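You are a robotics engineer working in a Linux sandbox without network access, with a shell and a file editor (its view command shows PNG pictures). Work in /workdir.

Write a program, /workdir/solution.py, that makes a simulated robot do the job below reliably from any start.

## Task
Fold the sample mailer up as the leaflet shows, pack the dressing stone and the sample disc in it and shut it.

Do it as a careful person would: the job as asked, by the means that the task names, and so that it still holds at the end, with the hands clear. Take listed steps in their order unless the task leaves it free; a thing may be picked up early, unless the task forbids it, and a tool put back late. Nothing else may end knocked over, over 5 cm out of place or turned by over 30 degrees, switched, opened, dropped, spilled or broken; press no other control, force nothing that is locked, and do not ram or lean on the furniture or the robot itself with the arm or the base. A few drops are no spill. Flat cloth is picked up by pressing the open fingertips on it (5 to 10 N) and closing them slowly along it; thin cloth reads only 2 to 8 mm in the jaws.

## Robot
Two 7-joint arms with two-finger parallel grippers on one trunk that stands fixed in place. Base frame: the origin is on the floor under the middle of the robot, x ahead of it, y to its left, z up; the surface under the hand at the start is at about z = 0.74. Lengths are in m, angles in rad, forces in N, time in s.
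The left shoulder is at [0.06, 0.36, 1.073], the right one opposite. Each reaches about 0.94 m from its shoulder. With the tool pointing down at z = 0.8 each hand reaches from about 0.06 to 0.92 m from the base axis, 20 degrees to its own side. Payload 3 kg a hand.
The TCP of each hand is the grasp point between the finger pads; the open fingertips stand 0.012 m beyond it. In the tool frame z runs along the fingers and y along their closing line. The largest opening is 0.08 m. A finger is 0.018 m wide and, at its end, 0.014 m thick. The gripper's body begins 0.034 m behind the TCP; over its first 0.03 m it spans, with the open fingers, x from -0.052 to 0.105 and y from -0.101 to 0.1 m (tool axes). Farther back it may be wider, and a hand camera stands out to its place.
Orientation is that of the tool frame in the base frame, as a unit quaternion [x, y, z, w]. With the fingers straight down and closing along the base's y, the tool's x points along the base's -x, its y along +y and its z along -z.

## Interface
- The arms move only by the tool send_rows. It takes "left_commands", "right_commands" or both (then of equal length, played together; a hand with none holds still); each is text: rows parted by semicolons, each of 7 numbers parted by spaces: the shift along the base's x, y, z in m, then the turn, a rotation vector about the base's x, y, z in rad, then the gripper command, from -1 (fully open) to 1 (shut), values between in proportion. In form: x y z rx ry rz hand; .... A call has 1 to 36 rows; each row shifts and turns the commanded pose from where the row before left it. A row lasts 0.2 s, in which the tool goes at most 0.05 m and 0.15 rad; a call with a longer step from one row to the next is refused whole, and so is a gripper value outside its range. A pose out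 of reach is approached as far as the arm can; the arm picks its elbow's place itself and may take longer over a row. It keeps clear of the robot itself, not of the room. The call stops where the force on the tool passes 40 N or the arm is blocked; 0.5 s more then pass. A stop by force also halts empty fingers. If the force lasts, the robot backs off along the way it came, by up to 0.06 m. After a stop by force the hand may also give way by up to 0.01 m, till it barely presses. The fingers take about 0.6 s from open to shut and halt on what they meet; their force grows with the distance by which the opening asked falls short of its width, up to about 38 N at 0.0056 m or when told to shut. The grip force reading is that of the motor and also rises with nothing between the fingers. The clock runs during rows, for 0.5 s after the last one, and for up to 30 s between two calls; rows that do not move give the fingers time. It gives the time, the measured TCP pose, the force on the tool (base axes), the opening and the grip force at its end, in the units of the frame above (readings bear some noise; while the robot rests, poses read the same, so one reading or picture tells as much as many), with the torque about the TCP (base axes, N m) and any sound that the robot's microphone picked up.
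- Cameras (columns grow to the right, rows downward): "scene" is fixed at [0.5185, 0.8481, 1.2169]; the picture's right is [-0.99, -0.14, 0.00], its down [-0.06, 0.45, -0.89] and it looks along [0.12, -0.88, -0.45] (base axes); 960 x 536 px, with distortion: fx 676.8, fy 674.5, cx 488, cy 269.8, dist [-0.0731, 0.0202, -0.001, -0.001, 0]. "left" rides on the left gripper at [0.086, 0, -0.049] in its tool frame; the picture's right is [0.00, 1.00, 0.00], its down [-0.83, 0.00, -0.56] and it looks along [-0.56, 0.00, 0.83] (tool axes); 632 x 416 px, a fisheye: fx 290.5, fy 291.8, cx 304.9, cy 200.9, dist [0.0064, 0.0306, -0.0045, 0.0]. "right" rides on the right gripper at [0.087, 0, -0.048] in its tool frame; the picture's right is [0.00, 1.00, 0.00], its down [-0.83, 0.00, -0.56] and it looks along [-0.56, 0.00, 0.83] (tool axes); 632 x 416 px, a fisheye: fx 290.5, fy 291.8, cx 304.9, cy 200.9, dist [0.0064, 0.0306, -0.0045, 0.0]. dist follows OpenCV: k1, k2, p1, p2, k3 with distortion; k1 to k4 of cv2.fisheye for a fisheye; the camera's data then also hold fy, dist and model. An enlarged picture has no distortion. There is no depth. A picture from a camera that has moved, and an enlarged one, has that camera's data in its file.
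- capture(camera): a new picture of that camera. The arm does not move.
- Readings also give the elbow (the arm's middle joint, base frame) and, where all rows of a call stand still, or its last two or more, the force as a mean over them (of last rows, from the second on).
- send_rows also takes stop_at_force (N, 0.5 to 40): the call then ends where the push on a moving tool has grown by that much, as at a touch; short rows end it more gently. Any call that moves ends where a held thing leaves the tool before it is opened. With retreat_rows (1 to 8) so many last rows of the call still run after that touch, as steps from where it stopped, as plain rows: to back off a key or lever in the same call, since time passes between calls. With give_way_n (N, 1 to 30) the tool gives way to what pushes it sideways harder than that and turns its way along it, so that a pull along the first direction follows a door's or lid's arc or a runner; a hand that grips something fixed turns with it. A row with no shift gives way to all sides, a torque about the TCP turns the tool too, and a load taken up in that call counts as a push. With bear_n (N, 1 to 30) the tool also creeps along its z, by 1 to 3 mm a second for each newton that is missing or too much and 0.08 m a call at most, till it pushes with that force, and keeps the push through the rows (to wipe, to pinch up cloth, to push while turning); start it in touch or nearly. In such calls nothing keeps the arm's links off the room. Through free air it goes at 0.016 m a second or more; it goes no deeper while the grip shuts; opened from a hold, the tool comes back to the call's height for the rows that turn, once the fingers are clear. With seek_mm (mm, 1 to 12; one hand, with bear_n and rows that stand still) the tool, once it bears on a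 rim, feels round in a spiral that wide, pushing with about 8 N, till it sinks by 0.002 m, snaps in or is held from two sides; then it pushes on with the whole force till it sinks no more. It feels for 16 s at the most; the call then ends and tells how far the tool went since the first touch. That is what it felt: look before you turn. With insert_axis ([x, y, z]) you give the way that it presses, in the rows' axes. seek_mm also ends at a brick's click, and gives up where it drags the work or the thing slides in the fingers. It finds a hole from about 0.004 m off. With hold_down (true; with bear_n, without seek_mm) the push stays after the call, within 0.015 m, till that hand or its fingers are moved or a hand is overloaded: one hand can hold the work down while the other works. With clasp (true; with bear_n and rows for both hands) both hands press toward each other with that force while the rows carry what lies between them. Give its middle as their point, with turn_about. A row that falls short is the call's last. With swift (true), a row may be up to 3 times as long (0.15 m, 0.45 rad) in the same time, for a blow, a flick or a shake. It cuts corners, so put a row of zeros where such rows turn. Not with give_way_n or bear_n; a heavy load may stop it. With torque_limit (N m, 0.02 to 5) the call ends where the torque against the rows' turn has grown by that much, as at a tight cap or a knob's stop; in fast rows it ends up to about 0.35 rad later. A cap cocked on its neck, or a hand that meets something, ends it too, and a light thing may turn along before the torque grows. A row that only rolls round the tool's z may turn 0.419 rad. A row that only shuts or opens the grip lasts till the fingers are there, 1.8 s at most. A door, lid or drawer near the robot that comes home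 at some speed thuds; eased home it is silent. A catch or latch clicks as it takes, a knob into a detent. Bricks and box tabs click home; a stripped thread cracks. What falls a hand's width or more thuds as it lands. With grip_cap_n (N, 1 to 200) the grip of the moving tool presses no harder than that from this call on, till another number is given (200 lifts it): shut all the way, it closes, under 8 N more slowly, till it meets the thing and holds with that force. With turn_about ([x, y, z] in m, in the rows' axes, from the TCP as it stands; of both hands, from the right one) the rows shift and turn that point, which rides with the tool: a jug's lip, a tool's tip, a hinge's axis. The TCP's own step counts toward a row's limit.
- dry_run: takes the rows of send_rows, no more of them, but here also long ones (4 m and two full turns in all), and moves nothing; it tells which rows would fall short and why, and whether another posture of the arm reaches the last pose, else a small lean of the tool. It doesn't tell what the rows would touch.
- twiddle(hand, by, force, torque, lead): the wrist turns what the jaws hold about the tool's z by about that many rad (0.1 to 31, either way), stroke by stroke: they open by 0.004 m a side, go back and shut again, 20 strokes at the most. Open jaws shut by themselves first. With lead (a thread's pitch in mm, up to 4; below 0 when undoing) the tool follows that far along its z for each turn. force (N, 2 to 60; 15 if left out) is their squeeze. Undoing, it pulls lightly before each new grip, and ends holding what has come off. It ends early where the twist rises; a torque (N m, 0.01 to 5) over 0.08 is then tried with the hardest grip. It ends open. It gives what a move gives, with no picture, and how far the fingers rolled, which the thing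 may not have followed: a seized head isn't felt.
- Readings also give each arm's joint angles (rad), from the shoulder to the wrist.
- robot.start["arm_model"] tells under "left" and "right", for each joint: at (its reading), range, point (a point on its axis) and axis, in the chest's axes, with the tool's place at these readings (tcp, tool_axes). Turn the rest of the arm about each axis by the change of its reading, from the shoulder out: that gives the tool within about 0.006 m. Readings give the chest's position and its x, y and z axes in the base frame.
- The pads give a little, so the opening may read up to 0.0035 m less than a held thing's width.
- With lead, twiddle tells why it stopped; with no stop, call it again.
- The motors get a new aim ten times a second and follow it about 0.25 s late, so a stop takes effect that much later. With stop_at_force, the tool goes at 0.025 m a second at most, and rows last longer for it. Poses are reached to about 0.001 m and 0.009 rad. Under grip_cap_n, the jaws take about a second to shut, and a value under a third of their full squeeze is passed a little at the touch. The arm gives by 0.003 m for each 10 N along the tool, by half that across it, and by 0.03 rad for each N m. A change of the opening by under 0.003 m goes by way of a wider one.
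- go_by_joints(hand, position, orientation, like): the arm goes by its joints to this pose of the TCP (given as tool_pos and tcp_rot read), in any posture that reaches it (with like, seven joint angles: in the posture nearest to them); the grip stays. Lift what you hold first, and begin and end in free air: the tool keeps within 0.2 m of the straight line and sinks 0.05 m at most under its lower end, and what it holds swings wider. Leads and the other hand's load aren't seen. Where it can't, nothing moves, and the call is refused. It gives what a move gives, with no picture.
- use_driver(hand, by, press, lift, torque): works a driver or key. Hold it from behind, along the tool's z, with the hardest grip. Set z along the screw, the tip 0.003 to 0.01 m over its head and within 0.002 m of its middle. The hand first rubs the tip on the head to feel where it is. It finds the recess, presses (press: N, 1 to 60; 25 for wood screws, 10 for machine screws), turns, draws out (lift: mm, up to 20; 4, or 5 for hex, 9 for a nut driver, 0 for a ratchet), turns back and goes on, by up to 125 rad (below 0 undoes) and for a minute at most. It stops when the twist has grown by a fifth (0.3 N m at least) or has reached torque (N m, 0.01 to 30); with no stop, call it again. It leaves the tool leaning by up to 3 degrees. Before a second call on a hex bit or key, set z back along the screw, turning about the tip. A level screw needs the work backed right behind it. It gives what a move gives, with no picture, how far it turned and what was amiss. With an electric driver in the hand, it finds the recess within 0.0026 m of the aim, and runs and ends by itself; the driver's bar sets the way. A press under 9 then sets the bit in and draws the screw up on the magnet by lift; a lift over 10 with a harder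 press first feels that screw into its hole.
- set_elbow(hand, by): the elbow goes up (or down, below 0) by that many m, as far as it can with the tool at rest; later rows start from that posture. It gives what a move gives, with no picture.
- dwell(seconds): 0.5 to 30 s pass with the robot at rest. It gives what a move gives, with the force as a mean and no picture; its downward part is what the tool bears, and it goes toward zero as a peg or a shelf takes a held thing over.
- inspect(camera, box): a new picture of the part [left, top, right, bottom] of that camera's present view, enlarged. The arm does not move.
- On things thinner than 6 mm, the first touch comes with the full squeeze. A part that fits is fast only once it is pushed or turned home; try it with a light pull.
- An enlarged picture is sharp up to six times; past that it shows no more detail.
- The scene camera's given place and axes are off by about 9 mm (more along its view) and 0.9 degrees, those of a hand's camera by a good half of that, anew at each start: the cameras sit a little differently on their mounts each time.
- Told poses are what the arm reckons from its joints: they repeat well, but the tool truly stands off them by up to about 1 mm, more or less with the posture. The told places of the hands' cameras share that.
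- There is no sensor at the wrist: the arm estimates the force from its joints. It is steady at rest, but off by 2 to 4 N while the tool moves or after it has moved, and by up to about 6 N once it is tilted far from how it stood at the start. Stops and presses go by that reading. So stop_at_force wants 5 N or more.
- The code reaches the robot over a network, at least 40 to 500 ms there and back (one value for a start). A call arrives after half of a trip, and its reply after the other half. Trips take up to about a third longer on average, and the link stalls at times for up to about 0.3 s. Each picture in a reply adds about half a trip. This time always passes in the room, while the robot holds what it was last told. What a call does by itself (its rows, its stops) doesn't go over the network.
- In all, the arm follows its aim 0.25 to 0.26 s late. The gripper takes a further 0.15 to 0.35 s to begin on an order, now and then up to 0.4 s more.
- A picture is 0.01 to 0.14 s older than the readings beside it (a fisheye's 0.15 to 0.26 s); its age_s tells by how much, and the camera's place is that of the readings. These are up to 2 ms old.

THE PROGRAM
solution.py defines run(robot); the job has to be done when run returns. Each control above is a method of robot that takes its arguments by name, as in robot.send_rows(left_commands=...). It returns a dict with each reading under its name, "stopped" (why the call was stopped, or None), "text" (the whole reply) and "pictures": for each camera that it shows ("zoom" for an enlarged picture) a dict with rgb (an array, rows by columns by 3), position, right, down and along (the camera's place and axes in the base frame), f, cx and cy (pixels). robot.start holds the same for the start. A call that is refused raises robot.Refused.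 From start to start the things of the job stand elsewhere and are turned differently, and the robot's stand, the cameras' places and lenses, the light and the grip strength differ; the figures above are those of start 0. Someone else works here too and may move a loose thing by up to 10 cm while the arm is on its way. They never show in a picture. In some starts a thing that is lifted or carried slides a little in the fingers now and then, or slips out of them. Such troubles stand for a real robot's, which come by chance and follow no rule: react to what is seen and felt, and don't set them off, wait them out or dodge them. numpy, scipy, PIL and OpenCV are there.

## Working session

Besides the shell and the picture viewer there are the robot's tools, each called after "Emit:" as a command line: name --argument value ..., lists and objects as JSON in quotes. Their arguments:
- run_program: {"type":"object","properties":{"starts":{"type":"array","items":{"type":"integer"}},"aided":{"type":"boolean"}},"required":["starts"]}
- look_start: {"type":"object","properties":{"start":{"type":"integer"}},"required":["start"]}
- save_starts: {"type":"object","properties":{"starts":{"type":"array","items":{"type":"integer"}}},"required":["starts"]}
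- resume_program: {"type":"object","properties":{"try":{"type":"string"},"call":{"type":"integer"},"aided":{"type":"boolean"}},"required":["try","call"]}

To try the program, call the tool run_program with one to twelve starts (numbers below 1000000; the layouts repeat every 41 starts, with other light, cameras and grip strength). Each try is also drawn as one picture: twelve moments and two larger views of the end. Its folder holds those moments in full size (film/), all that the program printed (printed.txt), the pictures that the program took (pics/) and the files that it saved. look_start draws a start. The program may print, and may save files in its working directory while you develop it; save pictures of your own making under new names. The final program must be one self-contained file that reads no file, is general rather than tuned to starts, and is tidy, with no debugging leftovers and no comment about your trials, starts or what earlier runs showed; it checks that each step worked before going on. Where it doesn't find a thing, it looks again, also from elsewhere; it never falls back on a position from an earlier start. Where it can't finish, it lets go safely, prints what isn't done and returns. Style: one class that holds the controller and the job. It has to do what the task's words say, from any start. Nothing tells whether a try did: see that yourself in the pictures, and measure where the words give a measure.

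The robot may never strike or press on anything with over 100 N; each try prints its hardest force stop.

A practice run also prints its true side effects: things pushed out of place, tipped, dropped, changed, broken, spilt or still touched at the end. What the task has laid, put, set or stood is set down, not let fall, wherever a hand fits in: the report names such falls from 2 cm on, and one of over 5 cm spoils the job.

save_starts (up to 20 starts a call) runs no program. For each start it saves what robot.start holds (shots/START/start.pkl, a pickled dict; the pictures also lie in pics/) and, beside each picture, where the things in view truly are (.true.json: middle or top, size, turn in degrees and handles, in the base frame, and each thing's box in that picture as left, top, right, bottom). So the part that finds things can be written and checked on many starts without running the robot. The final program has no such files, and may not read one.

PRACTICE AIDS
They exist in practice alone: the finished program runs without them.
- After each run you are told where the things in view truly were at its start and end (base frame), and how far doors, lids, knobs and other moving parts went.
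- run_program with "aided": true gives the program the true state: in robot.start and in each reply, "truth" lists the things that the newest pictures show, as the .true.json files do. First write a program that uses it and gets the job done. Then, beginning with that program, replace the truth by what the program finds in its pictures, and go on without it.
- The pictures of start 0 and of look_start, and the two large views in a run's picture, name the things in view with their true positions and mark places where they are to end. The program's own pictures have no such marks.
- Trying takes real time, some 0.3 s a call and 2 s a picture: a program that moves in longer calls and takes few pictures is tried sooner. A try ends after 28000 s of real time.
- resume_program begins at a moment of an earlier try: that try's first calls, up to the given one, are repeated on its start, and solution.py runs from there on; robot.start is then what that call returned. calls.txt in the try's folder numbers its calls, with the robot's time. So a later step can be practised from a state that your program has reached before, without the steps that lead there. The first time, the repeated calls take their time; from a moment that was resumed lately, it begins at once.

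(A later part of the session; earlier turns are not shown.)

```bash
cd /workdir && ls && wc -l src/* && cat src/a_head.py src/a_sight.py
```

```text
__pycache__
dev
dump.py
final.sh
geo.py
last.sh
lg.sh
m.jpg
m2.jpg
mk.sh
mont.py
pics
runs
seg.sh
shots
solution.py
src
start0
sum.sh
  173 src/a_head.py
  228 src/a_sight.py
  230 src/b_motion.py
   87 src/c_look.py
  323 src/d_fold.py
   99 src/e_items.py
  113 src/f_shut.py
   66 src/g_run.py
 1319 total
"""Folds the sample mailer, packs the dressing stone and the sample disc, and shuts it.

Lengths are in mm and angles in degrees; heights count from the table.
The mailer frame has its origin under the middle of the floor panel, u along its long side
and v toward the lid. A hand pose is [x, y, z, heading, lean x, lean y, opening]: the TCP, the
side that the hand camera is on, and how far the wrist leans over toward x and y.
"""
import contextlib
import itertools
import re
from functools import partial

import cv2
import numpy as np
from scipy.optimize import least_squares
from scipy.spatial.transform import Rotation

RAD = np.pi / 180
X, Y, Z = np.eye(3)
TABLE = 740.0
HANDS = ("left", "right")
OUTWARD = {"left": 1, "right": -1}
OTHER = {"left": "right", "right": "left"}
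SHOULDER = {"left": np.array((60, 360, 333)), "right": np.array((60, -360, 333))}
ARM_LENGTH = 705.0
ITEM_HAND = {"stone": "right", "disc": "left"}
ITEM_HEIGHT = 17.0
OPEN = 80.0
TIP = 12.0
PAD = 13.5
PAD_CORNERS = np.array([(x, y, z) for x, z in ((-8, 7), (8, 7), (-9, 6), (9, 6), (-9, -11), (9, -11))
                        for y in (-PAD / 2, PAD / 2)])
HAND_PARTS = (((-10, 10), (-25, 25), (-34, 6)), ((-35, 31), (-100, 100), (-100, -34)),
              ((-55, 45), (-45, 45), (-300, -100)), ((30, 110), (-20, 20), (-110, -50)))


class Setback(Exception):
    """A step of the job did not go as planned."""


def vec(*values):
    return np.array(values, float)


def cos(angle):
    return np.cos(angle * RAD)


def sin(angle):
    return np.sin(angle * RAD)


def wrap(angle, middle=0.0, span=360.0):
    return (angle - middle + span / 2) % span - span / 2 + middle


def turn(axis, angle):
    return cv2.Rodrigues(np.asarray(axis, float) * (angle * RAD))[0]


def tool_axes(heading, lean_x, lean_y):
    upright = vec((cos(heading), sin(heading), 0), (sin(heading), -cos(heading), 0), (0, 0, -1))
    return turn((-lean_y, lean_x, 0), 1) @ upright


def tool_angles(axes):
    up = -axes[:, 2]
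    side = np.hypot(up[0], up[1]) + 1e-12
    lean_x, lean_y = up[:2] / side * np.arctan2(side, up[2]) / RAD
    camera = turn((lean_y, -lean_x, 0), 1) @ axes[:, 0]
    return np.arctan2(camera[1], camera[0]) / RAD, lean_x, lean_y


def blend(table, key):
    """The row of a table that lies at this value of its first column, without that column."""
    table = np.array(table, float)
    return np.array([np.interp(key, table[:, 0], column) for column in table.T[1:]])


def steps(first, last, size):
    return np.linspace(first, last, int(np.ceil(abs(last - first) / size)) + 1)


def raised(pose, height):
    return pose + vec(0, 0, height, 0, 0, 0, 0)


def within_reach(hand, pose):
    """The pose, drawn in toward the hand's shoulder if the arm is too short for it."""
    up = -tool_axes(*pose[3:6])[:, 2]
    flange = pose[:3] + 207 * up - SHOULDER[hand]
    across = flange - up * (flange @ up)
    *wrist, height = flange - 88 * across / np.linalg.norm(across)
    excess = max(1 - np.sqrt(ARM_LENGTH ** 2 - height ** 2) / np.linalg.norm(wrist), 0)
    return pose - excess * vec(*wrist, 0, 0, 0, 0, 0)


def span(panel, first, last):
    """The states that a panel may be in."""
    return [{panel: angle} for angle in steps(first, last, 4)]


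def cut_panels():
    """name -> (parent, a point of the crease, the crease's axis, outline) of the flat blank."""
    panels = {}

    def add(name, parent, crease, outward, outline):
        corners = cv2.convexHull(np.float32(outline))[:, 0]
        rim = np.vstack([np.linspace(a, b, int(np.linalg.norm(b - a) / 6) + 1, endpoint=False)
                         for a, b in zip(corners, np.roll(corners, -1, 0))])
        panels[name] = (parent, vec(*crease, 1.5), np.cross(vec(*outward, 0), Z), np.c_[rim, np.full(len(rim), 1.5)])

    def both(half):
        return half + [(-u, v) for u, v in half]

    add("floor", None, (0, 54), (0, -1), both([(93.3, -54), (93.3, 54)]))
    add("front", "floor", (0, -54), (0, -1), both([(90, -114.4), (90, -54)]))
    add("back", "floor", (0, 54), (0, 1), both([(90, 54), (90, 115)]))
    add("lid", "back", (0, 115), (0, 1), both([(82, 115), (82, 219.6)]))
    add("tuck", "lid", (0, 219.6), (0, 1),
        both([(79.5, 219.6), (79.5, 254), (77, 264), (69.5, 271.5), (59.5, 274)]))
    ear = ((0, 2.5), (49.3, 6.5), (49.3, 43), (24, 57), (0, 58.5))
    wing = ((0, 3.5), (9, 4.5), (19, 9), (28, 16), (38, 26), (46, 36), (53, 47), (53, 82), (3, 99), (0, 99))
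    for side, s in (("right ", 1), ("left ", -1)):
        for wall, f in (("front", -1), ("back", 1)):
            add(side + wall + " ear", wall, (s * 90, f * 84.5), (s, 0),
                [(s * (90 + out), f * (54 + up)) for out, up in ear])
        for name, parent, rim in (("outer", "floor", ((93.3, 55), (154.3, 55))),
                                  ("top", side + "outer", ((154.3, 51), (161.1, 51))),
                                  ("inner", side + "top", ((161.1, 51), (219.3, 48)))):
            add(side + name, parent, (s * rim[0][0], 0), (s, 0),
                [(s * u, f * v) for u, v in rim for f in (1, -1)])
        add(side + "wing", "lid", (s * 82, 166.3), (s, 0), [(s * (82 + out), 115 + up) for out, up in wing])
    return panels


PANELS = cut_panels()
RIM_ENDS = np.cumsum([len(panel[3]) for panel in PANELS.values()])
RIM_OF = dict(zip(PANELS, np.split(np.arange(RIM_ENDS[-1]), RIM_ENDS[:-1])))
RIM_NEXT = np.concatenate([np.roll(indices, -1) for indices in RIM_OF.values()])
BACK = span("back", 30, 98)
LID_OPEN = [{"lid": angle, "tuck": bend} for angle in range(-80, 65, 8) for bend in (0, 30, 52, 64)]
LID_AJAR = [{"lid": 90 - gape, "tuck": 90 + gape / 3} for gape in range(0, 28, 2)]
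TIPPED = [{"floor": tilt, "back": angle} for angle in range(0, 100, 3) for tilt in (0, angle) if tilt < 55]


def fold(angles):
    """name -> (rotation, shift) that takes a panel from the flat blank to its folded place."""
    placed = {None: (np.eye(3), np.zeros(3))}
    for name, (parent, crease, axis, _) in PANELS.items():
        rotation, shift = placed[parent]
        bend = turn(axis, angles.get(name, 0.0))
        placed[name] = (rotation @ bend, shift + rotation @ (crease - bend @ crease))
    del placed[None]
    return placed


def rims(mailer):
    """Points round all panels, and the panels' normals there, in the base frame."""
    placed, to_base = fold(mailer), turn(Z, mailer["yaw"])
    points = np.vstack([PANELS[name][3] @ rotation.T + shift for name, (rotation, shift) in placed.items()])
    normals = np.repeat([rotation[:, 2] for rotation, _ in placed.values()], np.diff(RIM_ENDS, prepend=0), 0)
    return points @ to_base.T + (mailer["x"], mailer["y"], 0), normals @ to_base.T


def in_corner(corner, stage, slack, height):
    """The pose with the shut fingertips in an inner corner of the flat blank, when that lies at (x, y, yaw)."""
    (u, v, way_u, way_v), (x, y, yaw) = corner, stage
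    stand_off = vec(7 * abs(cos(yaw)) + PAD * abs(sin(yaw)), 7 * abs(sin(yaw)) + PAD * abs(cos(yaw))) + slack
    spot = turn(Z, yaw) @ (u + way_u * stand_off[0], v + way_v * stand_off[1], height + TIP)
    return vec(*(spot + (x, y, 0)), 180, 0, 0, 0)


def project(view, points, mount=None):
    """The pixels at which points appear. The mount is how far the camera sits off its told place."""
    mount = view["mount"] if mount is None else mount
    x, y, z = np.moveaxis(((points - view["place"]) @ view["axes"] - mount[:3]) @ turn(mount[3:], 1), -1, 0)
    side = np.hypot(x, y) + 1e-9
    angle = np.minimum(np.arctan2(side, z), 1.9)
    scale = angle * np.polyval([*view["dist"][::-1], 1], angle ** 2) / side
    return np.stack([view["f"] * x * scale + view["cx"], view["fy"] * y * scale + view["cy"]], -1)


def sample(image, pixels):
    return cv2.remap(image, np.float32(pixels), None, cv2.INTER_LINEAR)


def shades(rgb):
    """Lightness, warmth (red over blue) and greenness, all as logarithms."""
    red, green, blue = np.moveaxis(np.log(np.float32(rgb) + 10), -1, 0)
    return np.dstack([(red + green + blue) / 3, red - blue, green - (red + blue) / 2])


def level_grid(low, high, size, height):
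    x, y = np.meshgrid(np.arange(low[0], high[0], size), np.arange(low[1], high[1], size), indexing="ij")
    return np.dstack([x, y, np.full(x.shape, height)])


CELL = 5
MAP = level_grid((200, -750), (1050, 750), CELL, 0)
FINGER_ROW = 265


def covered(view, points):
    """The pixels that the mailer covers."""
    mask = np.zeros(view["card"].shape, np.uint8)
    for panel in np.split(np.int32(project(view, points) * 8), RIM_ENDS[:-1]):
        cv2.fillPoly(mask, [panel], 1, shift=3)
    return mask


def overlap(views, mailer):
    """Grows with the card, and falls with the table, that is seen where this mailer would be."""
    points = rims(mailer)[0]
    return sum(view["card"][covered(view, points).view(bool)].sum() for view in views)


def climb(views, mailer, strides, rounds=3):
    """Changes the named measures of the mailer, in ever shorter strides, while its overlap grows."""
    best = overlap(views, mailer)
    for scale in 0.5 ** np.arange(rounds):
        before = -np.inf
        while best > before:
            before = best
            for name, sign in itertools.product(strides, (1, -1)):
                other = {**mailer, name: mailer[name] + sign * scale * strides[name]}
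                score = overlap(views, other)
                if score > best + 10:
                    mailer, best = other, score
    return mailer


def find_edges(view, mailer, reach):
    """Pairs points of the mailer's silhouette with the nearest border between card and table."""
    points, normals = rims(mailer)
    pixels, mask = project(view, points), covered(view, points) * np.float32(1)
    across = (pixels[RIM_NEXT] - pixels) @ ((0, 1), (-1, 0))
    across /= np.linalg.norm(across, axis=1, keepdims=True) + 1e-9
    thickness = np.abs(((project(view, points + 1.5 * normals) - pixels) * across).sum(1))
    index, outward = np.tile(np.arange(len(points)), 2), np.r_[across, -across]
    middle = (pixels + pixels[RIM_NEXT])[index] / 2

    def along(image, offsets):
        return sample(image, middle[:, None] + (thickness[index, None] + offsets)[..., None] * outward[:, None])

    offsets = np.arange(-reach, reach + 0.1, 0.25)
    drop = along(view["tint"], offsets - 1) - along(view["tint"], offsets + 1)
    border = (along(view["card"], offsets - 2.5) > 0.5) & (along(view["card"], offsets + 3.5) < -0.6)
    best = np.argmax(drop * border * (1 - 0.4 * (offsets / reach) ** 2), 1)
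    free = along(mask, vec(2.5, 4, 6)).max(1) < 0.5
    good = free & border[np.arange(len(best)), best] & (np.abs(offsets[best]) < reach)
    return index[good], outward[good], ((middle * outward).sum(1) + offsets[best])[good]


def refine(views, mailer, doubts, mounts=(), reaches=(8, 4)):
    """Fits the named measures of the mailer, and any camera mounts given, to the edges in the pictures.

    Returns the mailer, and for each picture the number of edge points that agree with it.
    """
    names, prior = list(doubts), vec(*(mailer[name] for name in doubts), *np.zeros(6 * len(mounts)))
    spread = vec(*doubts.values(), *(6, 6, 6, 0.7, 0.7, 0.7) * len(mounts))

    def misses(values):
        points = rims({**mailer, **dict(zip(names, values))})[0]
        points = (points + points[RIM_NEXT]) / 2
        moved = {id(mount): part for mount, part in zip(mounts, values[len(names):].reshape(-1, 6))}
        return [(project(view, points[index], moved.get(id(view["mount"]))) * outward).sum(1) - found
                for view, (index, outward, found) in zip(views, edges)]

    values = prior
    for reach in reaches:
        edges = [find_edges(view, mailer, reach) for view in views]
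        values = least_squares(lambda v: np.concatenate([*misses(v), (v - prior) / spread]), values,
                               loss="cauchy", f_scale=reach / 5, x_scale=spread, max_nfev=12).x
        mailer = {**mailer, **dict(zip(names, values))}
        for mount, part in zip(mounts, values[len(names):].reshape(-1, 6)):
            mount[:] = part
    return mailer, [int((np.abs(miss) < 1.5).sum()) for miss in misses(values)]


def item_traits(lightness, greenness, greyness, size):
    """What tells the items from table and card, with broad shadows taken out."""
    detail = lightness - cv2.GaussianBlur(lightness, (0, 0), 14 / size)
    return np.float32(np.dstack([1.3 * detail, 6 * greenness, 0.7 * greyness]))


def item_pattern(name, yaw, size):
    """The traits of an item seen from above, and the part of that pattern that counts."""
    half = {"stone": 62, "disc": 40}[name]
    grid = level_grid((-half, -half), (half + 1, half + 1), size, 0) @ turn(Z, yaw)
    along, across, _ = np.abs(np.moveaxis(grid, -1, 0))
    if name == "stone":
        body, label = [np.clip(np.minimum(length - along, 16 - across) / size + 0.5, 0, 1) for length in (50, 22)]
        traits, mask = (0.8 * label + 0.1 * body, (body - label) / 7, body), (along < 59) & (across < 25)
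    else:
        radius = np.hypot(along, across)
        body, ring = np.float32(radius < 28), np.float32((radius > 5.5) & (radius < 11.5))
        traits, mask = (1.1 * ring - 0.8 * body, ring / 5, body - ring), radius < 27
    return item_traits(*(cv2.GaussianBlur(trait, (0, 0), 2 / size) for trait in traits), size), np.uint8(mask)


def match_item(view, name, low, high, size, height, yaws):
    """How well, where and at what yaw an item fits best in this part of a level plane."""
    grid = level_grid(low, high, size, height)
    rgb = cv2.GaussianBlur(sample(np.float32(view["rgb"]), project(view, grid)), (0, 0), 2 / size)
    lightness, warmth, greenness = np.moveaxis(shades(rgb) - (0, view["table"], 0), -1, 0)
    image = item_traits(lightness, greenness - 0.22 * np.maximum(warmth - 0.4, 0),
                        np.interp(warmth, (0.12, 0.3, 0.55, 0.75), (0, 1, 1, 0)), size)
    image += np.random.default_rng(0).normal(0, 0.05, image.shape).astype(np.float32)
    found = []
    for yaw in yaws:
        pattern, mask = item_pattern(name, yaw, size)
        _, score, _, (column, row) = cv2.minMaxLoc(cv2.matchTemplate(image, pattern, cv2.TM_CCOEFF_NORMED, mask=mask))
        found.append((score, *grid[row + len(pattern) // 2, column + len(pattern) // 2, :2], yaw))
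    return max(found)


def read_picture(picture, mount, table=None):
    """Adds the camera's pose to a picture, and for each pixel whether it shows card (1) or table (-1)."""
    view = dict(picture, mount=mount, place=1000 * vec(*picture["position"]) - TABLE * Z,
                axes=vec(picture["right"], picture["down"], picture["along"]).T)
    rgb = cv2.GaussianBlur(np.float32(picture["rgb"]), (0, 0), 0.8)
    lightness, warmth, _ = np.moveaxis(shades(rgb), -1, 0)
    view["table"] = np.percentile(warmth, 18) if table is None else table
    warmth = warmth - view["table"]
    glare = np.interp(np.average(lightness, weights=(warmth < 0.1) + 1e-6), (4.65, 4.9), (0, 0.17))
    warmth += glare * np.interp(lightness, (5, 5.25), (0, 1)) * (warmth > 0.45)
    view["card"] = np.float32(np.interp(warmth, (0.22, 0.36, 0.55, 0.7), (-1, -0.2, -0.2, 1))
                              * np.clip(2 * (lightness - 2.6), 0, 1))
    view["light"] = np.ascontiguousarray(lightness)
    view["tint"] = rgb[..., 0] - rgb[..., 2] * np.float32(np.exp(view["table"] + 0.1))
    return view


def allow_for_hand(view, pose):
    """Keeps the pixels that a hand in this pose covers from counting as table."""
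    mask = np.zeros(view["card"].shape, np.uint8)
    for part in HAND_PARTS:
        corners = vec(*itertools.product(*part)) @ tool_axes(*pose[3:6]).T + pose[:3]
        cv2.fillConvexPoly(mask, cv2.convexHull(np.int32(project(view, corners))), 1)
    view["card"][(mask > 0) & (view["card"] < -0.2)] = -0.2


def misfit(views, mailer):
    """The share of this mailer's silhouette in which the pictures show the table."""
    inside = np.concatenate([view["card"][covered(view, rims(mailer)[0]).view(bool)] for view in views])
    return ((inside < -0.6).sum() + 200) / ((np.abs(inside) > 0.6).sum() + 200)


def fit_mailer(views, mailer, choices):
    """The state of the mailer that suits the pictures best, near the given one.

    Each choice lists the states that some panels may be in, or names a small panel that may be at any angle.
    """
    listed = [choice for choice in choices if isinstance(choice, list)]
    for stride in (8, 2):
        for states in listed:
            mailer = max(({**mailer, **state} for state in states), key=lambda state: overlap(views, state))
        mailer = climb(views, mailer, {"x": stride, "y": stride, "yaw": stride / 2}, 2)
    panels = {"front", "back", "lid", "tuck", *(name for states in listed for name in states[0])}
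    mailer = refine(views, mailer, {"x": 5, "y": 5, "yaw": 2, **dict.fromkeys(sorted(panels), 1.5)})[0]
    for panel in (choice for choice in choices if isinstance(choice, str)):
        mailer[panel] = max(range(-20, 125, 3), key=lambda angle: rim_contrast(views, {**mailer, panel: angle}, panel))
    return mailer


def rim_contrast(views, mailer, panel):
    """How plainly the pictures show edges round a panel, even against other card."""
    points, total = rims(mailer)[0][RIM_OF[panel]], 0
    for view in views:
        pixels = project(view, points)
        along = np.roll(pixels, -1, 0) - pixels
        across = along @ ((0, 1), (-1, 0)) / (np.linalg.norm(along, axis=1, keepdims=True) + 1e-9)
        profile = sum(sample(view["light"], (pixels + part * along)[:, None] + np.arange(-2, 3)[:, None] * across[:, None])
                      for part in (0.1, 0.37, 0.63, 0.9)) / 4
        total += np.tanh(np.ptp(profile, axis=1) / 0.15).mean()
    return total / len(views)


def find_mailer(views, mailer):
    """Searches the whole table for a mailer that is folded like the given one."""
    card = sum(sample(view["card"], project(view, MAP)) for view in views)
    middle = MAP[np.unravel_index(cv2.GaussianBlur(card, (0, 0), 14).argmax(), card.shape)]
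    guesses = []
    for yaw in range(0, 360, 30):
        x, y, _ = middle - rims({**mailer, "x": 0, "y": 0, "yaw": yaw})[0].mean(0)
        guesses.append(climb(views, {**mailer, "x": x, "y": y, "yaw": yaw}, {"x": 20, "y": 20, "yaw": 8}, 1))
    return climb(views, max(guesses, key=lambda guess: overlap(views, guess)), {"x": 8, "y": 8, "yaw": 4})


def table_room(views, mailer):
    """For each cell of the map, how far it is from the table's edge and from things that stand on the table."""
    bare = np.uint8(sum(sample(view["card"][:FINGER_ROW], project(view, MAP)) < -0.6 for view in views) > 0)
    bare = cv2.morphologyEx(cv2.medianBlur(bare, 5), cv2.MORPH_OPEN, np.ones((9, 9)))
    table = cv2.fillConvexPoly(np.zeros_like(bare), cv2.convexHull(cv2.findNonZero(bare)), 1)
    for panel in np.split(np.int32((rims(mailer)[0] - MAP[0, 0])[:, 1::-1] / CELL), RIM_ENDS[:-1]):
        cv2.fillPoly(bare, [panel], 1)
    bare = table * cv2.morphologyEx(bare, cv2.MORPH_CLOSE, np.ones((19, 19)))
    return CELL * cv2.distanceTransform(np.pad(bare, 1), cv2.DIST_L2, 5)[1:-1, 1:-1]
```

```bash
cd /workdir && cat src/b_motion.py src/c_look.py
```

```text
class MailerJob:
    """The controller of both arms and the job that they do."""

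    def __init__(self, robot):
        self.robot = robot
        self.reading = robot.start
        self.aim = {hand: self.measured(hand) for hand in HANDS}
        self.clicks = 0
        self.latched = set()
        self.mounts = {hand: np.zeros(6) for hand in HANDS}
        self.table_warmth = {}
        self.mailer = dict.fromkeys((*PANELS, "x", "y", "yaw"), 0.0)
        self.items = {}
        self.room = None
        self.bench = None
        self.side = 1
        self.holds = {}
        self.carried = None
        self.retries = 0

    # ------------------------------------------------------------------ moving

    def note(self, reading):
        self.reading = reading
        self.clicks += reading["text"].count("click")

    def measured(self, hand):
        heading, lean_x, lean_y = tool_angles(Rotation.from_quat(self.reading[hand + "_tcp_rot"]).as_matrix())
        place = 1000 * np.array(self.reading[hand + "_tool_pos"]) - TABLE * Z
        return vec(*place, wrap(heading, 90 * OUTWARD[hand]), lean_x, lean_y, 1000 * self.reading[hand + "_width"])

    def give(self, hand):
        """How far something keeps the hand from its aim."""
        return (self.measured(hand) - self.aim[hand])[:3]

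    def rows_through(self, hand, poses, step):
        """One pose for each row on the way through these poses, at most step apart."""
        rows, last = [], self.aim[hand]
        for pose in np.array(poses, float).reshape(-1, 7):
            pose[3] = wrap(pose[3], 90 * OUTWARD[hand])
            change = pose - last
            swing = np.hypot(1.1 * change[3], 1.3 * np.hypot(*change[4:6]))
            count = max(1, int(np.ceil(max(np.linalg.norm(change[:3]) / step, swing / 7.5) - 1e-6)))
            rows += [np.r_[row[:6], pose[6]] for row in np.linspace(last, pose, count + 1)[1:]]
            last = pose
        return rows

    def send(self, rows):
        """Plays rows of poses in one call. Tells what went wrong, if anything."""
        commands, aims = {}, {hand: [self.aim[hand]] for hand in HANDS}
        for hand, poses in rows.items():
            lines = []
            for pose in poses:
                last = aims[hand][-1]
                shift = np.round((pose - last)[:3], 1)
                swing = Rotation.from_matrix(tool_axes(*pose[3:6]) @ tool_axes(*last[3:6]).T).as_rotvec()
                lines.append(" ".join("%.6f" % n for n in (*shift / 1000, *swing, max(1 - 2 * pose[6] / OPEN, -1))))
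                aims[hand].append(np.r_[last[:3] + shift, pose[3:]])
            commands[hand + "_commands"] = "; ".join(lines)
        try:
            self.note(self.robot.send_rows(**commands))
        except self.robot.Refused as refusal:
            return f"a move was refused: {refusal}"
        trouble, text = self.reading["stopped"], self.reading["text"]
        for hand in HANDS:
            misses = np.abs(self.measured(hand) - aims[hand])[:, :6].sum(1)
            self.aim[hand] = aims[hand][-1]
            if self.reading["stopped"] or hand + " hand out of reach" in text:
                self.aim[hand] = np.r_[self.measured(hand)[:6], self.aim[hand][6]]
            elif "out of reach" in text:
                self.aim[hand] = np.r_[aims[hand][misses.argmin()][:6], self.aim[hand][6]]
            if np.abs(self.aim[hand] - aims[hand][-1]).max() > 6:
                trouble = trouble or "a pose was out of reach"
        return trouble

    def move(self, paths, step=45.0, jolts=2):
        """Takes each hand through its poses, both at once. A jolt to a hand that keeps its hold does not end it."""
        rows = {hand: self.rows_through(hand, poses, step) for hand, poses in paths.items()}
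        count, holding = max(map(len, rows.values())), {hand: self.aim[hand] for hand in self.holds}
        rows = {hand: poses + poses[-1:] * (count - len(poses)) for hand, poses in rows.items()}
        for first in range(0, count, 36):
            trouble = self.send({hand: poses[first:first + 36] for hand, poses in rows.items()})
            if not trouble:
                continue
            jolt = re.search(r"row (\d+) \((\w+) hand\): the force", trouble)
            if not (jolts and jolt and jolt[2] in holding):
                raise Setback(trouble)
            rest = {hand: poses[first + int(jolt[1]) - 1:] for hand, poses in rows.items()}
            hold = rest[jolt[2]][0] if jolt[2] in rest else holding[jolt[2]]
            if np.abs(hold - self.aim[jolt[2]])[:2].max() > 6:
                raise Setback(trouble)
            self.move({jolt[2]: raised(hold, 1.5)}, 1.2, 0)
            return self.move(rest, step, jolts - 1)

    @contextlib.contextmanager
    def stops_allowed_near(self, poses, distance):
        """For moves that are meant to touch: a stop is no setback if it leaves the hands this close to these poses."""
        try:
            yield
        except Setback:
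            if any(np.abs(self.aim[hand] - pose)[:3].max() > distance for hand, pose in poses.items()):
                raise

    def fly(self, poses, height=None):
        """Takes hands up, by default well above the mailer, across, and down to their poses."""
        height = height or 70 + rims(self.mailer)[0][:, 2].max()
        paths = {}
        for hand, pose in poses.items():
            up, over = (within_reach(hand, raised(end, max(height - end[2], 0))) for end in (self.aim[hand], pose))
            paths[hand] = [up] * int(up[2] > self.aim[hand][2]) + [over] * int(over[2] > pose[2]) + [pose]
        self.move(paths)

    def rest(self, *hands):
        self.fly({hand: vec(500, 330 * OUTWARD[hand], 300, 135 * OUTWARD[hand], 0, 0, OPEN) for hand in hands})

    def unwind(self):
        """Gives a free arm its plain posture back when its upper arm has wound round toward its joints' ends."""
        for hand in HANDS:
            if hand not in self.holds and abs(self.reading[hand + "_joint angles"][2]) > 0.8:
                self.rest(hand)
                with contextlib.suppress(self.robot.Refused):
                    self.note(self.robot.go_by_joints(
                        hand=hand, position=self.reading[hand + "_tool_pos"],
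                        orientation=self.reading[hand + "_tcp_rot"],
                        like=[0, 0, 0, 2.3, 0, 0.9, self.reading[hand + "_joint angles"][6]]))
                    self.aim[hand] = np.r_[self.measured(hand)[:6], OPEN]

    def shifted(self, hand, by=(0, 0, 0), back=0.0, width=None):
        """The hand's pose, shifted in the base frame and drawn back along its fingers."""
        pose = self.aim[hand].copy()
        pose[:3] += vec(*by) - back * tool_axes(*pose[3:6])[:, 2]
        pose[6] = pose[6] if width is None else width
        return within_reach(hand, pose) if back else pose

    def grip(self, hand, width):
        self.move({hand: self.shifted(hand, width=width)})
        return self.measured(hand)[6]

    def pinch(self, hand):
        if not 1.2 < self.grip(hand, 0) < 6:
            raise Setback("the fingers missed the card")

    def let_go(self, hand):
        self.grip(hand, 40)
        self.move({hand: self.shifted(hand, (0, 0, 15), back=50)}, step=25)

    def wait(self, seconds):
        self.note(self.robot.dwell(seconds=seconds))

    def in_base(self, point):
        """A point of the mailer frame, in the base frame."""
        return vec(self.mailer["x"], self.mailer["y"], 0) + turn(Z, self.mailer["yaw"]) @ point

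    def in_mailer(self, place):
        return (place[:2] - self.in_base((0, 0, 0))[:2]) @ turn(Z, self.mailer["yaw"])[:2, :2]

    def at(self, point, tool, width, spot=(0, 0, TIP)):
        """The pose that puts a spot of the tool on a point of the mailer frame.

        Everything is given as for work on the mailer's right side, and is mirrored when self.side is -1.
        """
        place = (vec(*point) - tool_axes(*tool) @ vec(*spot)) * (self.side, 1, 1)
        heading = tool[0] if self.side > 0 else 180 - tool[0]
        lean = turn(Z, self.mailer["yaw"]) @ (self.side * tool[1], tool[2], 0)
        return vec(*self.in_base(place), heading + self.mailer["yaw"], *lean[:2], width)

    def against(self, point, normal, tool, finger, width=OPEN):
        """The pose that lays one finger's pad against a face, over this point of it."""
        reach = (PAD_CORNERS @ tool_axes(*tool).T @ -vec(*normal)).max()
        return self.at(vec(*point) + reach * vec(*normal), tool, width, (0, finger * (width + PAD) / 2, TIP - 7))

    def behind(self, panel, flat, angles, tool):
        """The pose that lays the outer pad against the outside of a panel, at a point of the flat blank."""
        rotation, shift = fold(angles)[panel]
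        return self.against(rotation @ vec(*flat, 0) + shift, -rotation[:, 2], tool, -1)

    def reach_in(self, hand, pose, height=None, back=55.0):
        """Flies to behind a pose and goes the last stretch slowly, along the fingers."""
        self.fly({hand: within_reach(hand, pose - back * np.r_[tool_axes(*pose[3:6])[:, 2], 0, 0, 0, 0])}, height)
        self.move({hand: pose}, step=10)

    def land(self, poses, height=None, slant=(0, 0, 0)):
        """Lowers hands gently on to poses that lie a little under what they meet."""
        way = [np.r_[h * Z + max(h - 6.5, 0) * vec(*slant), 0, 0, 0, 0]
               for h in (70, 58, 46, 34, 23, 14, 9, 6.5, 5, 3.9, 3, 2.2, 1.4, 0.7, 0)]
        self.fly({hand: pose + way[0] for hand, pose in poses.items()}, height)
        with self.stops_allowed_near(poses, 5):
            self.move({hand: pose + way[1:] for hand, pose in poses.items()})
        if self.reading["stopped"]:
            self.move(poses, step=0.8)

    def bear_down(self, hand, sag=6.5):
        """Presses a landed hand down until its arm gives by this much."""
        self.move({hand: raised(self.aim[hand], np.clip(self.give(hand)[2] - sag, -6.5, 5))}, step=1.2)

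    def feel(self, hand, poses):
        """Goes slowly along poses in a line till something resists, and tells how far before the first that was."""
        way_back = (poses[0] - poses[-1])[:3] / np.linalg.norm((poses[0] - poses[-1])[:3])
        for pose in poses:
            self.move({hand: pose}, step=1.5)
            if self.give(hand) @ way_back > 1.4:
                return (self.measured(hand) - poses[0])[:3] @ way_back
        raise Setback("the finger did not meet the card's edge")

    def release(self, *hands):
        """Takes these hands off the mailer, if they hold it."""
        for hand in hands:
            place = self.holds.pop(hand, None)
            if place:
                self.move({hand: self.shifted(hand, self.give(hand))}, step=3)
            if place == "front":
                self.let_go(hand)
            elif place:
                self.move({hand: self.shifted(hand, (0, 0, 15), back=50)}, step=15)

    def withdraw(self):
        """Sets down what is carried, lets go of the mailer and backs both hands away from it."""
        self.holds = {}
        with contextlib.suppress(Setback):
            if self.carried:
                self.set_down(self.items[self.carried])
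        for hand in sorted(HANDS, key=lambda hand: self.give(hand)[2]):
            with contextlib.suppress(Setback):
                self.move({hand: self.shifted(hand, self.give(hand))}, step=3)
                width = self.measured(hand)[6]
                if 1.2 < width < 20:
                    self.grip(hand, width + 24)
                if self.aim[hand][2] < 260:
                    self.move({hand: self.shifted(hand, (0, 0, 20), back=50)}, step=12)

    # ------------------------------------------------------------------ looking

    def pictures(self, hands):
        self.wait(0.5)
        views = []
        for hand in hands:
            picture = self.robot.capture(camera=hand)["pictures"][hand]
            views.append(read_picture(picture, self.mounts[hand], self.table_warmth.get(hand)))
            self.table_warmth[hand] = views[-1]["table"]
            for holder in self.holds:
                allow_for_hand(views[-1], self.measured(holder))
        return views

    def view_from(self, targets, bearing, elevation, distance):
        """Pictures by these hands, each from its own side, of their target points."""
        poses = {}
        for hand, target in targets.items():
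            side = vec(cos(bearing), OUTWARD[hand] * sin(bearing), 0)
            tool = (OUTWARD[hand] * bearing, *(62 - elevation) * side[:2])
            camera = target + distance * (cos(elevation) * side + sin(elevation) * Z)
            poses[hand] = within_reach(hand, vec(*(camera - tool_axes(*tool) @ (86, 0, -49)), *tool, OPEN))
        self.fly(poses)
        for hand in poses:
            if np.abs(self.measured(hand) - self.aim[hand])[:6].max() > 3:
                self.aim[hand] = np.r_[self.measured(hand)[:6], OPEN]
        return self.pictures(targets)

    def overview(self, hands, x, y, elevation):
        return self.view_from({hand: vec(x, y * OUTWARD[hand], 0) for hand in hands},
                              180, elevation, 400 / sin(elevation))

    def survey(self):
        """Finds the blank, learns from it how the hand cameras sit on their mounts, and maps the table."""
        for mount in self.mounts.values():
            mount[:] = 0
        wide = self.overview(HANDS, 490, 230, 86) + self.overview(HANDS, 770, 200, 58)
        self.mailer = find_mailer(wide, self.mailer)
        middle = dict.fromkeys(HANDS, self.in_base((0, 60, 0)))
        close = self.view_from(middle, 125, 52, 420) + self.view_from(middle, 70, 52, 340)
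        self.mailer, agreeing = refine(wide + close, self.mailer, {"x": 10, "y": 10, "yaw": 3},
                                       list(self.mounts.values()), (14, 8, 4, 3))
        if min(agreeing[4:]) < 80 or sum(agreeing[:2]) < 0.3 * sum(agreeing[4:]):
            raise Setback("the blank was not seen in one place from all sides")
        self.room = table_room(wide, self.mailer)
        clear = self.room[:, np.abs(MAP[0, :, 1]) < 250] > 0
        near = MAP[np.argmax(clear[:, 35:-35].all(1)), 0, 0]
        far = MAP[np.flatnonzero(clear.mean(1) > 0.95).max(initial=0), 0, 0]
        self.bench = {"flat": vec(max(min(580, far - 260), near + 205), 0),
                      "box": vec(max(min(560, far - 280), near + 95), 0)}
        for name in ITEM_HAND:
            self.spot(name, wide)
        return True

    def look(self, *choices):
        """Measures the mailer anew with the free hands. For the choices, see fit_mailer."""
        free = dict.fromkeys([hand for hand in HANDS if hand not in self.holds], self.in_base((0, 25, 45)))
        for bearings, distance in (((125, 80), 390), ((140, 100), 470)):
            views = [view for bearing in bearings[:3 - len(free)]
                     for view in self.view_from(free, bearing, 48, distance)]
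            mailer = fit_mailer(views, self.mailer, choices)
            if misfit(views, mailer) > 0.05:
                other = fit_mailer(views, find_mailer(views, self.mailer), choices)
                mailer = max(mailer, other, key=lambda state: overlap(views, state))
            if misfit(views, mailer) < 0.1:
                self.mailer = mailer
                return
        raise Setback("the mailer was not found in the pictures")

    def spot(self, name, views, around=None, reach=80, base=0.0):
        """Looks for an item on the whole table or near a place, and notes where it is."""
        low, high = (MAP[0, 0], MAP[-1, -1]) if around is None else (around[:2] - reach - 60, around[:2] + reach + 60)
        turns = vec(*range(-9, 9)) if name == "stone" else vec(0)
        matches = [match_item(view, name, low, high, 2, base + ITEM_HEIGHT, 10 * turns) for view in views]
        _, x, y, yaw = max(matches)
        score, *place = match_item(views[matches.index(max(matches))], name, (x - 68, y - 68), (x + 68, y + 68),
                                   1, base + ITEM_HEIGHT, yaw + turns)
        if score > 0.55:
            self.items[name] = vec(*place)
        return score > 0.55

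    def search(self, name):
        """Looks for an item from one place after another."""
        for x, y, elevation in ((520, 320, 82), (680, 280, 70), (520, 520, 82), (540, 180, 82)):
            if self.spot(name, self.overview([ITEM_HAND[name]], x, y, elevation)):
                return
        raise Setback(f"the {name} was not found")
```

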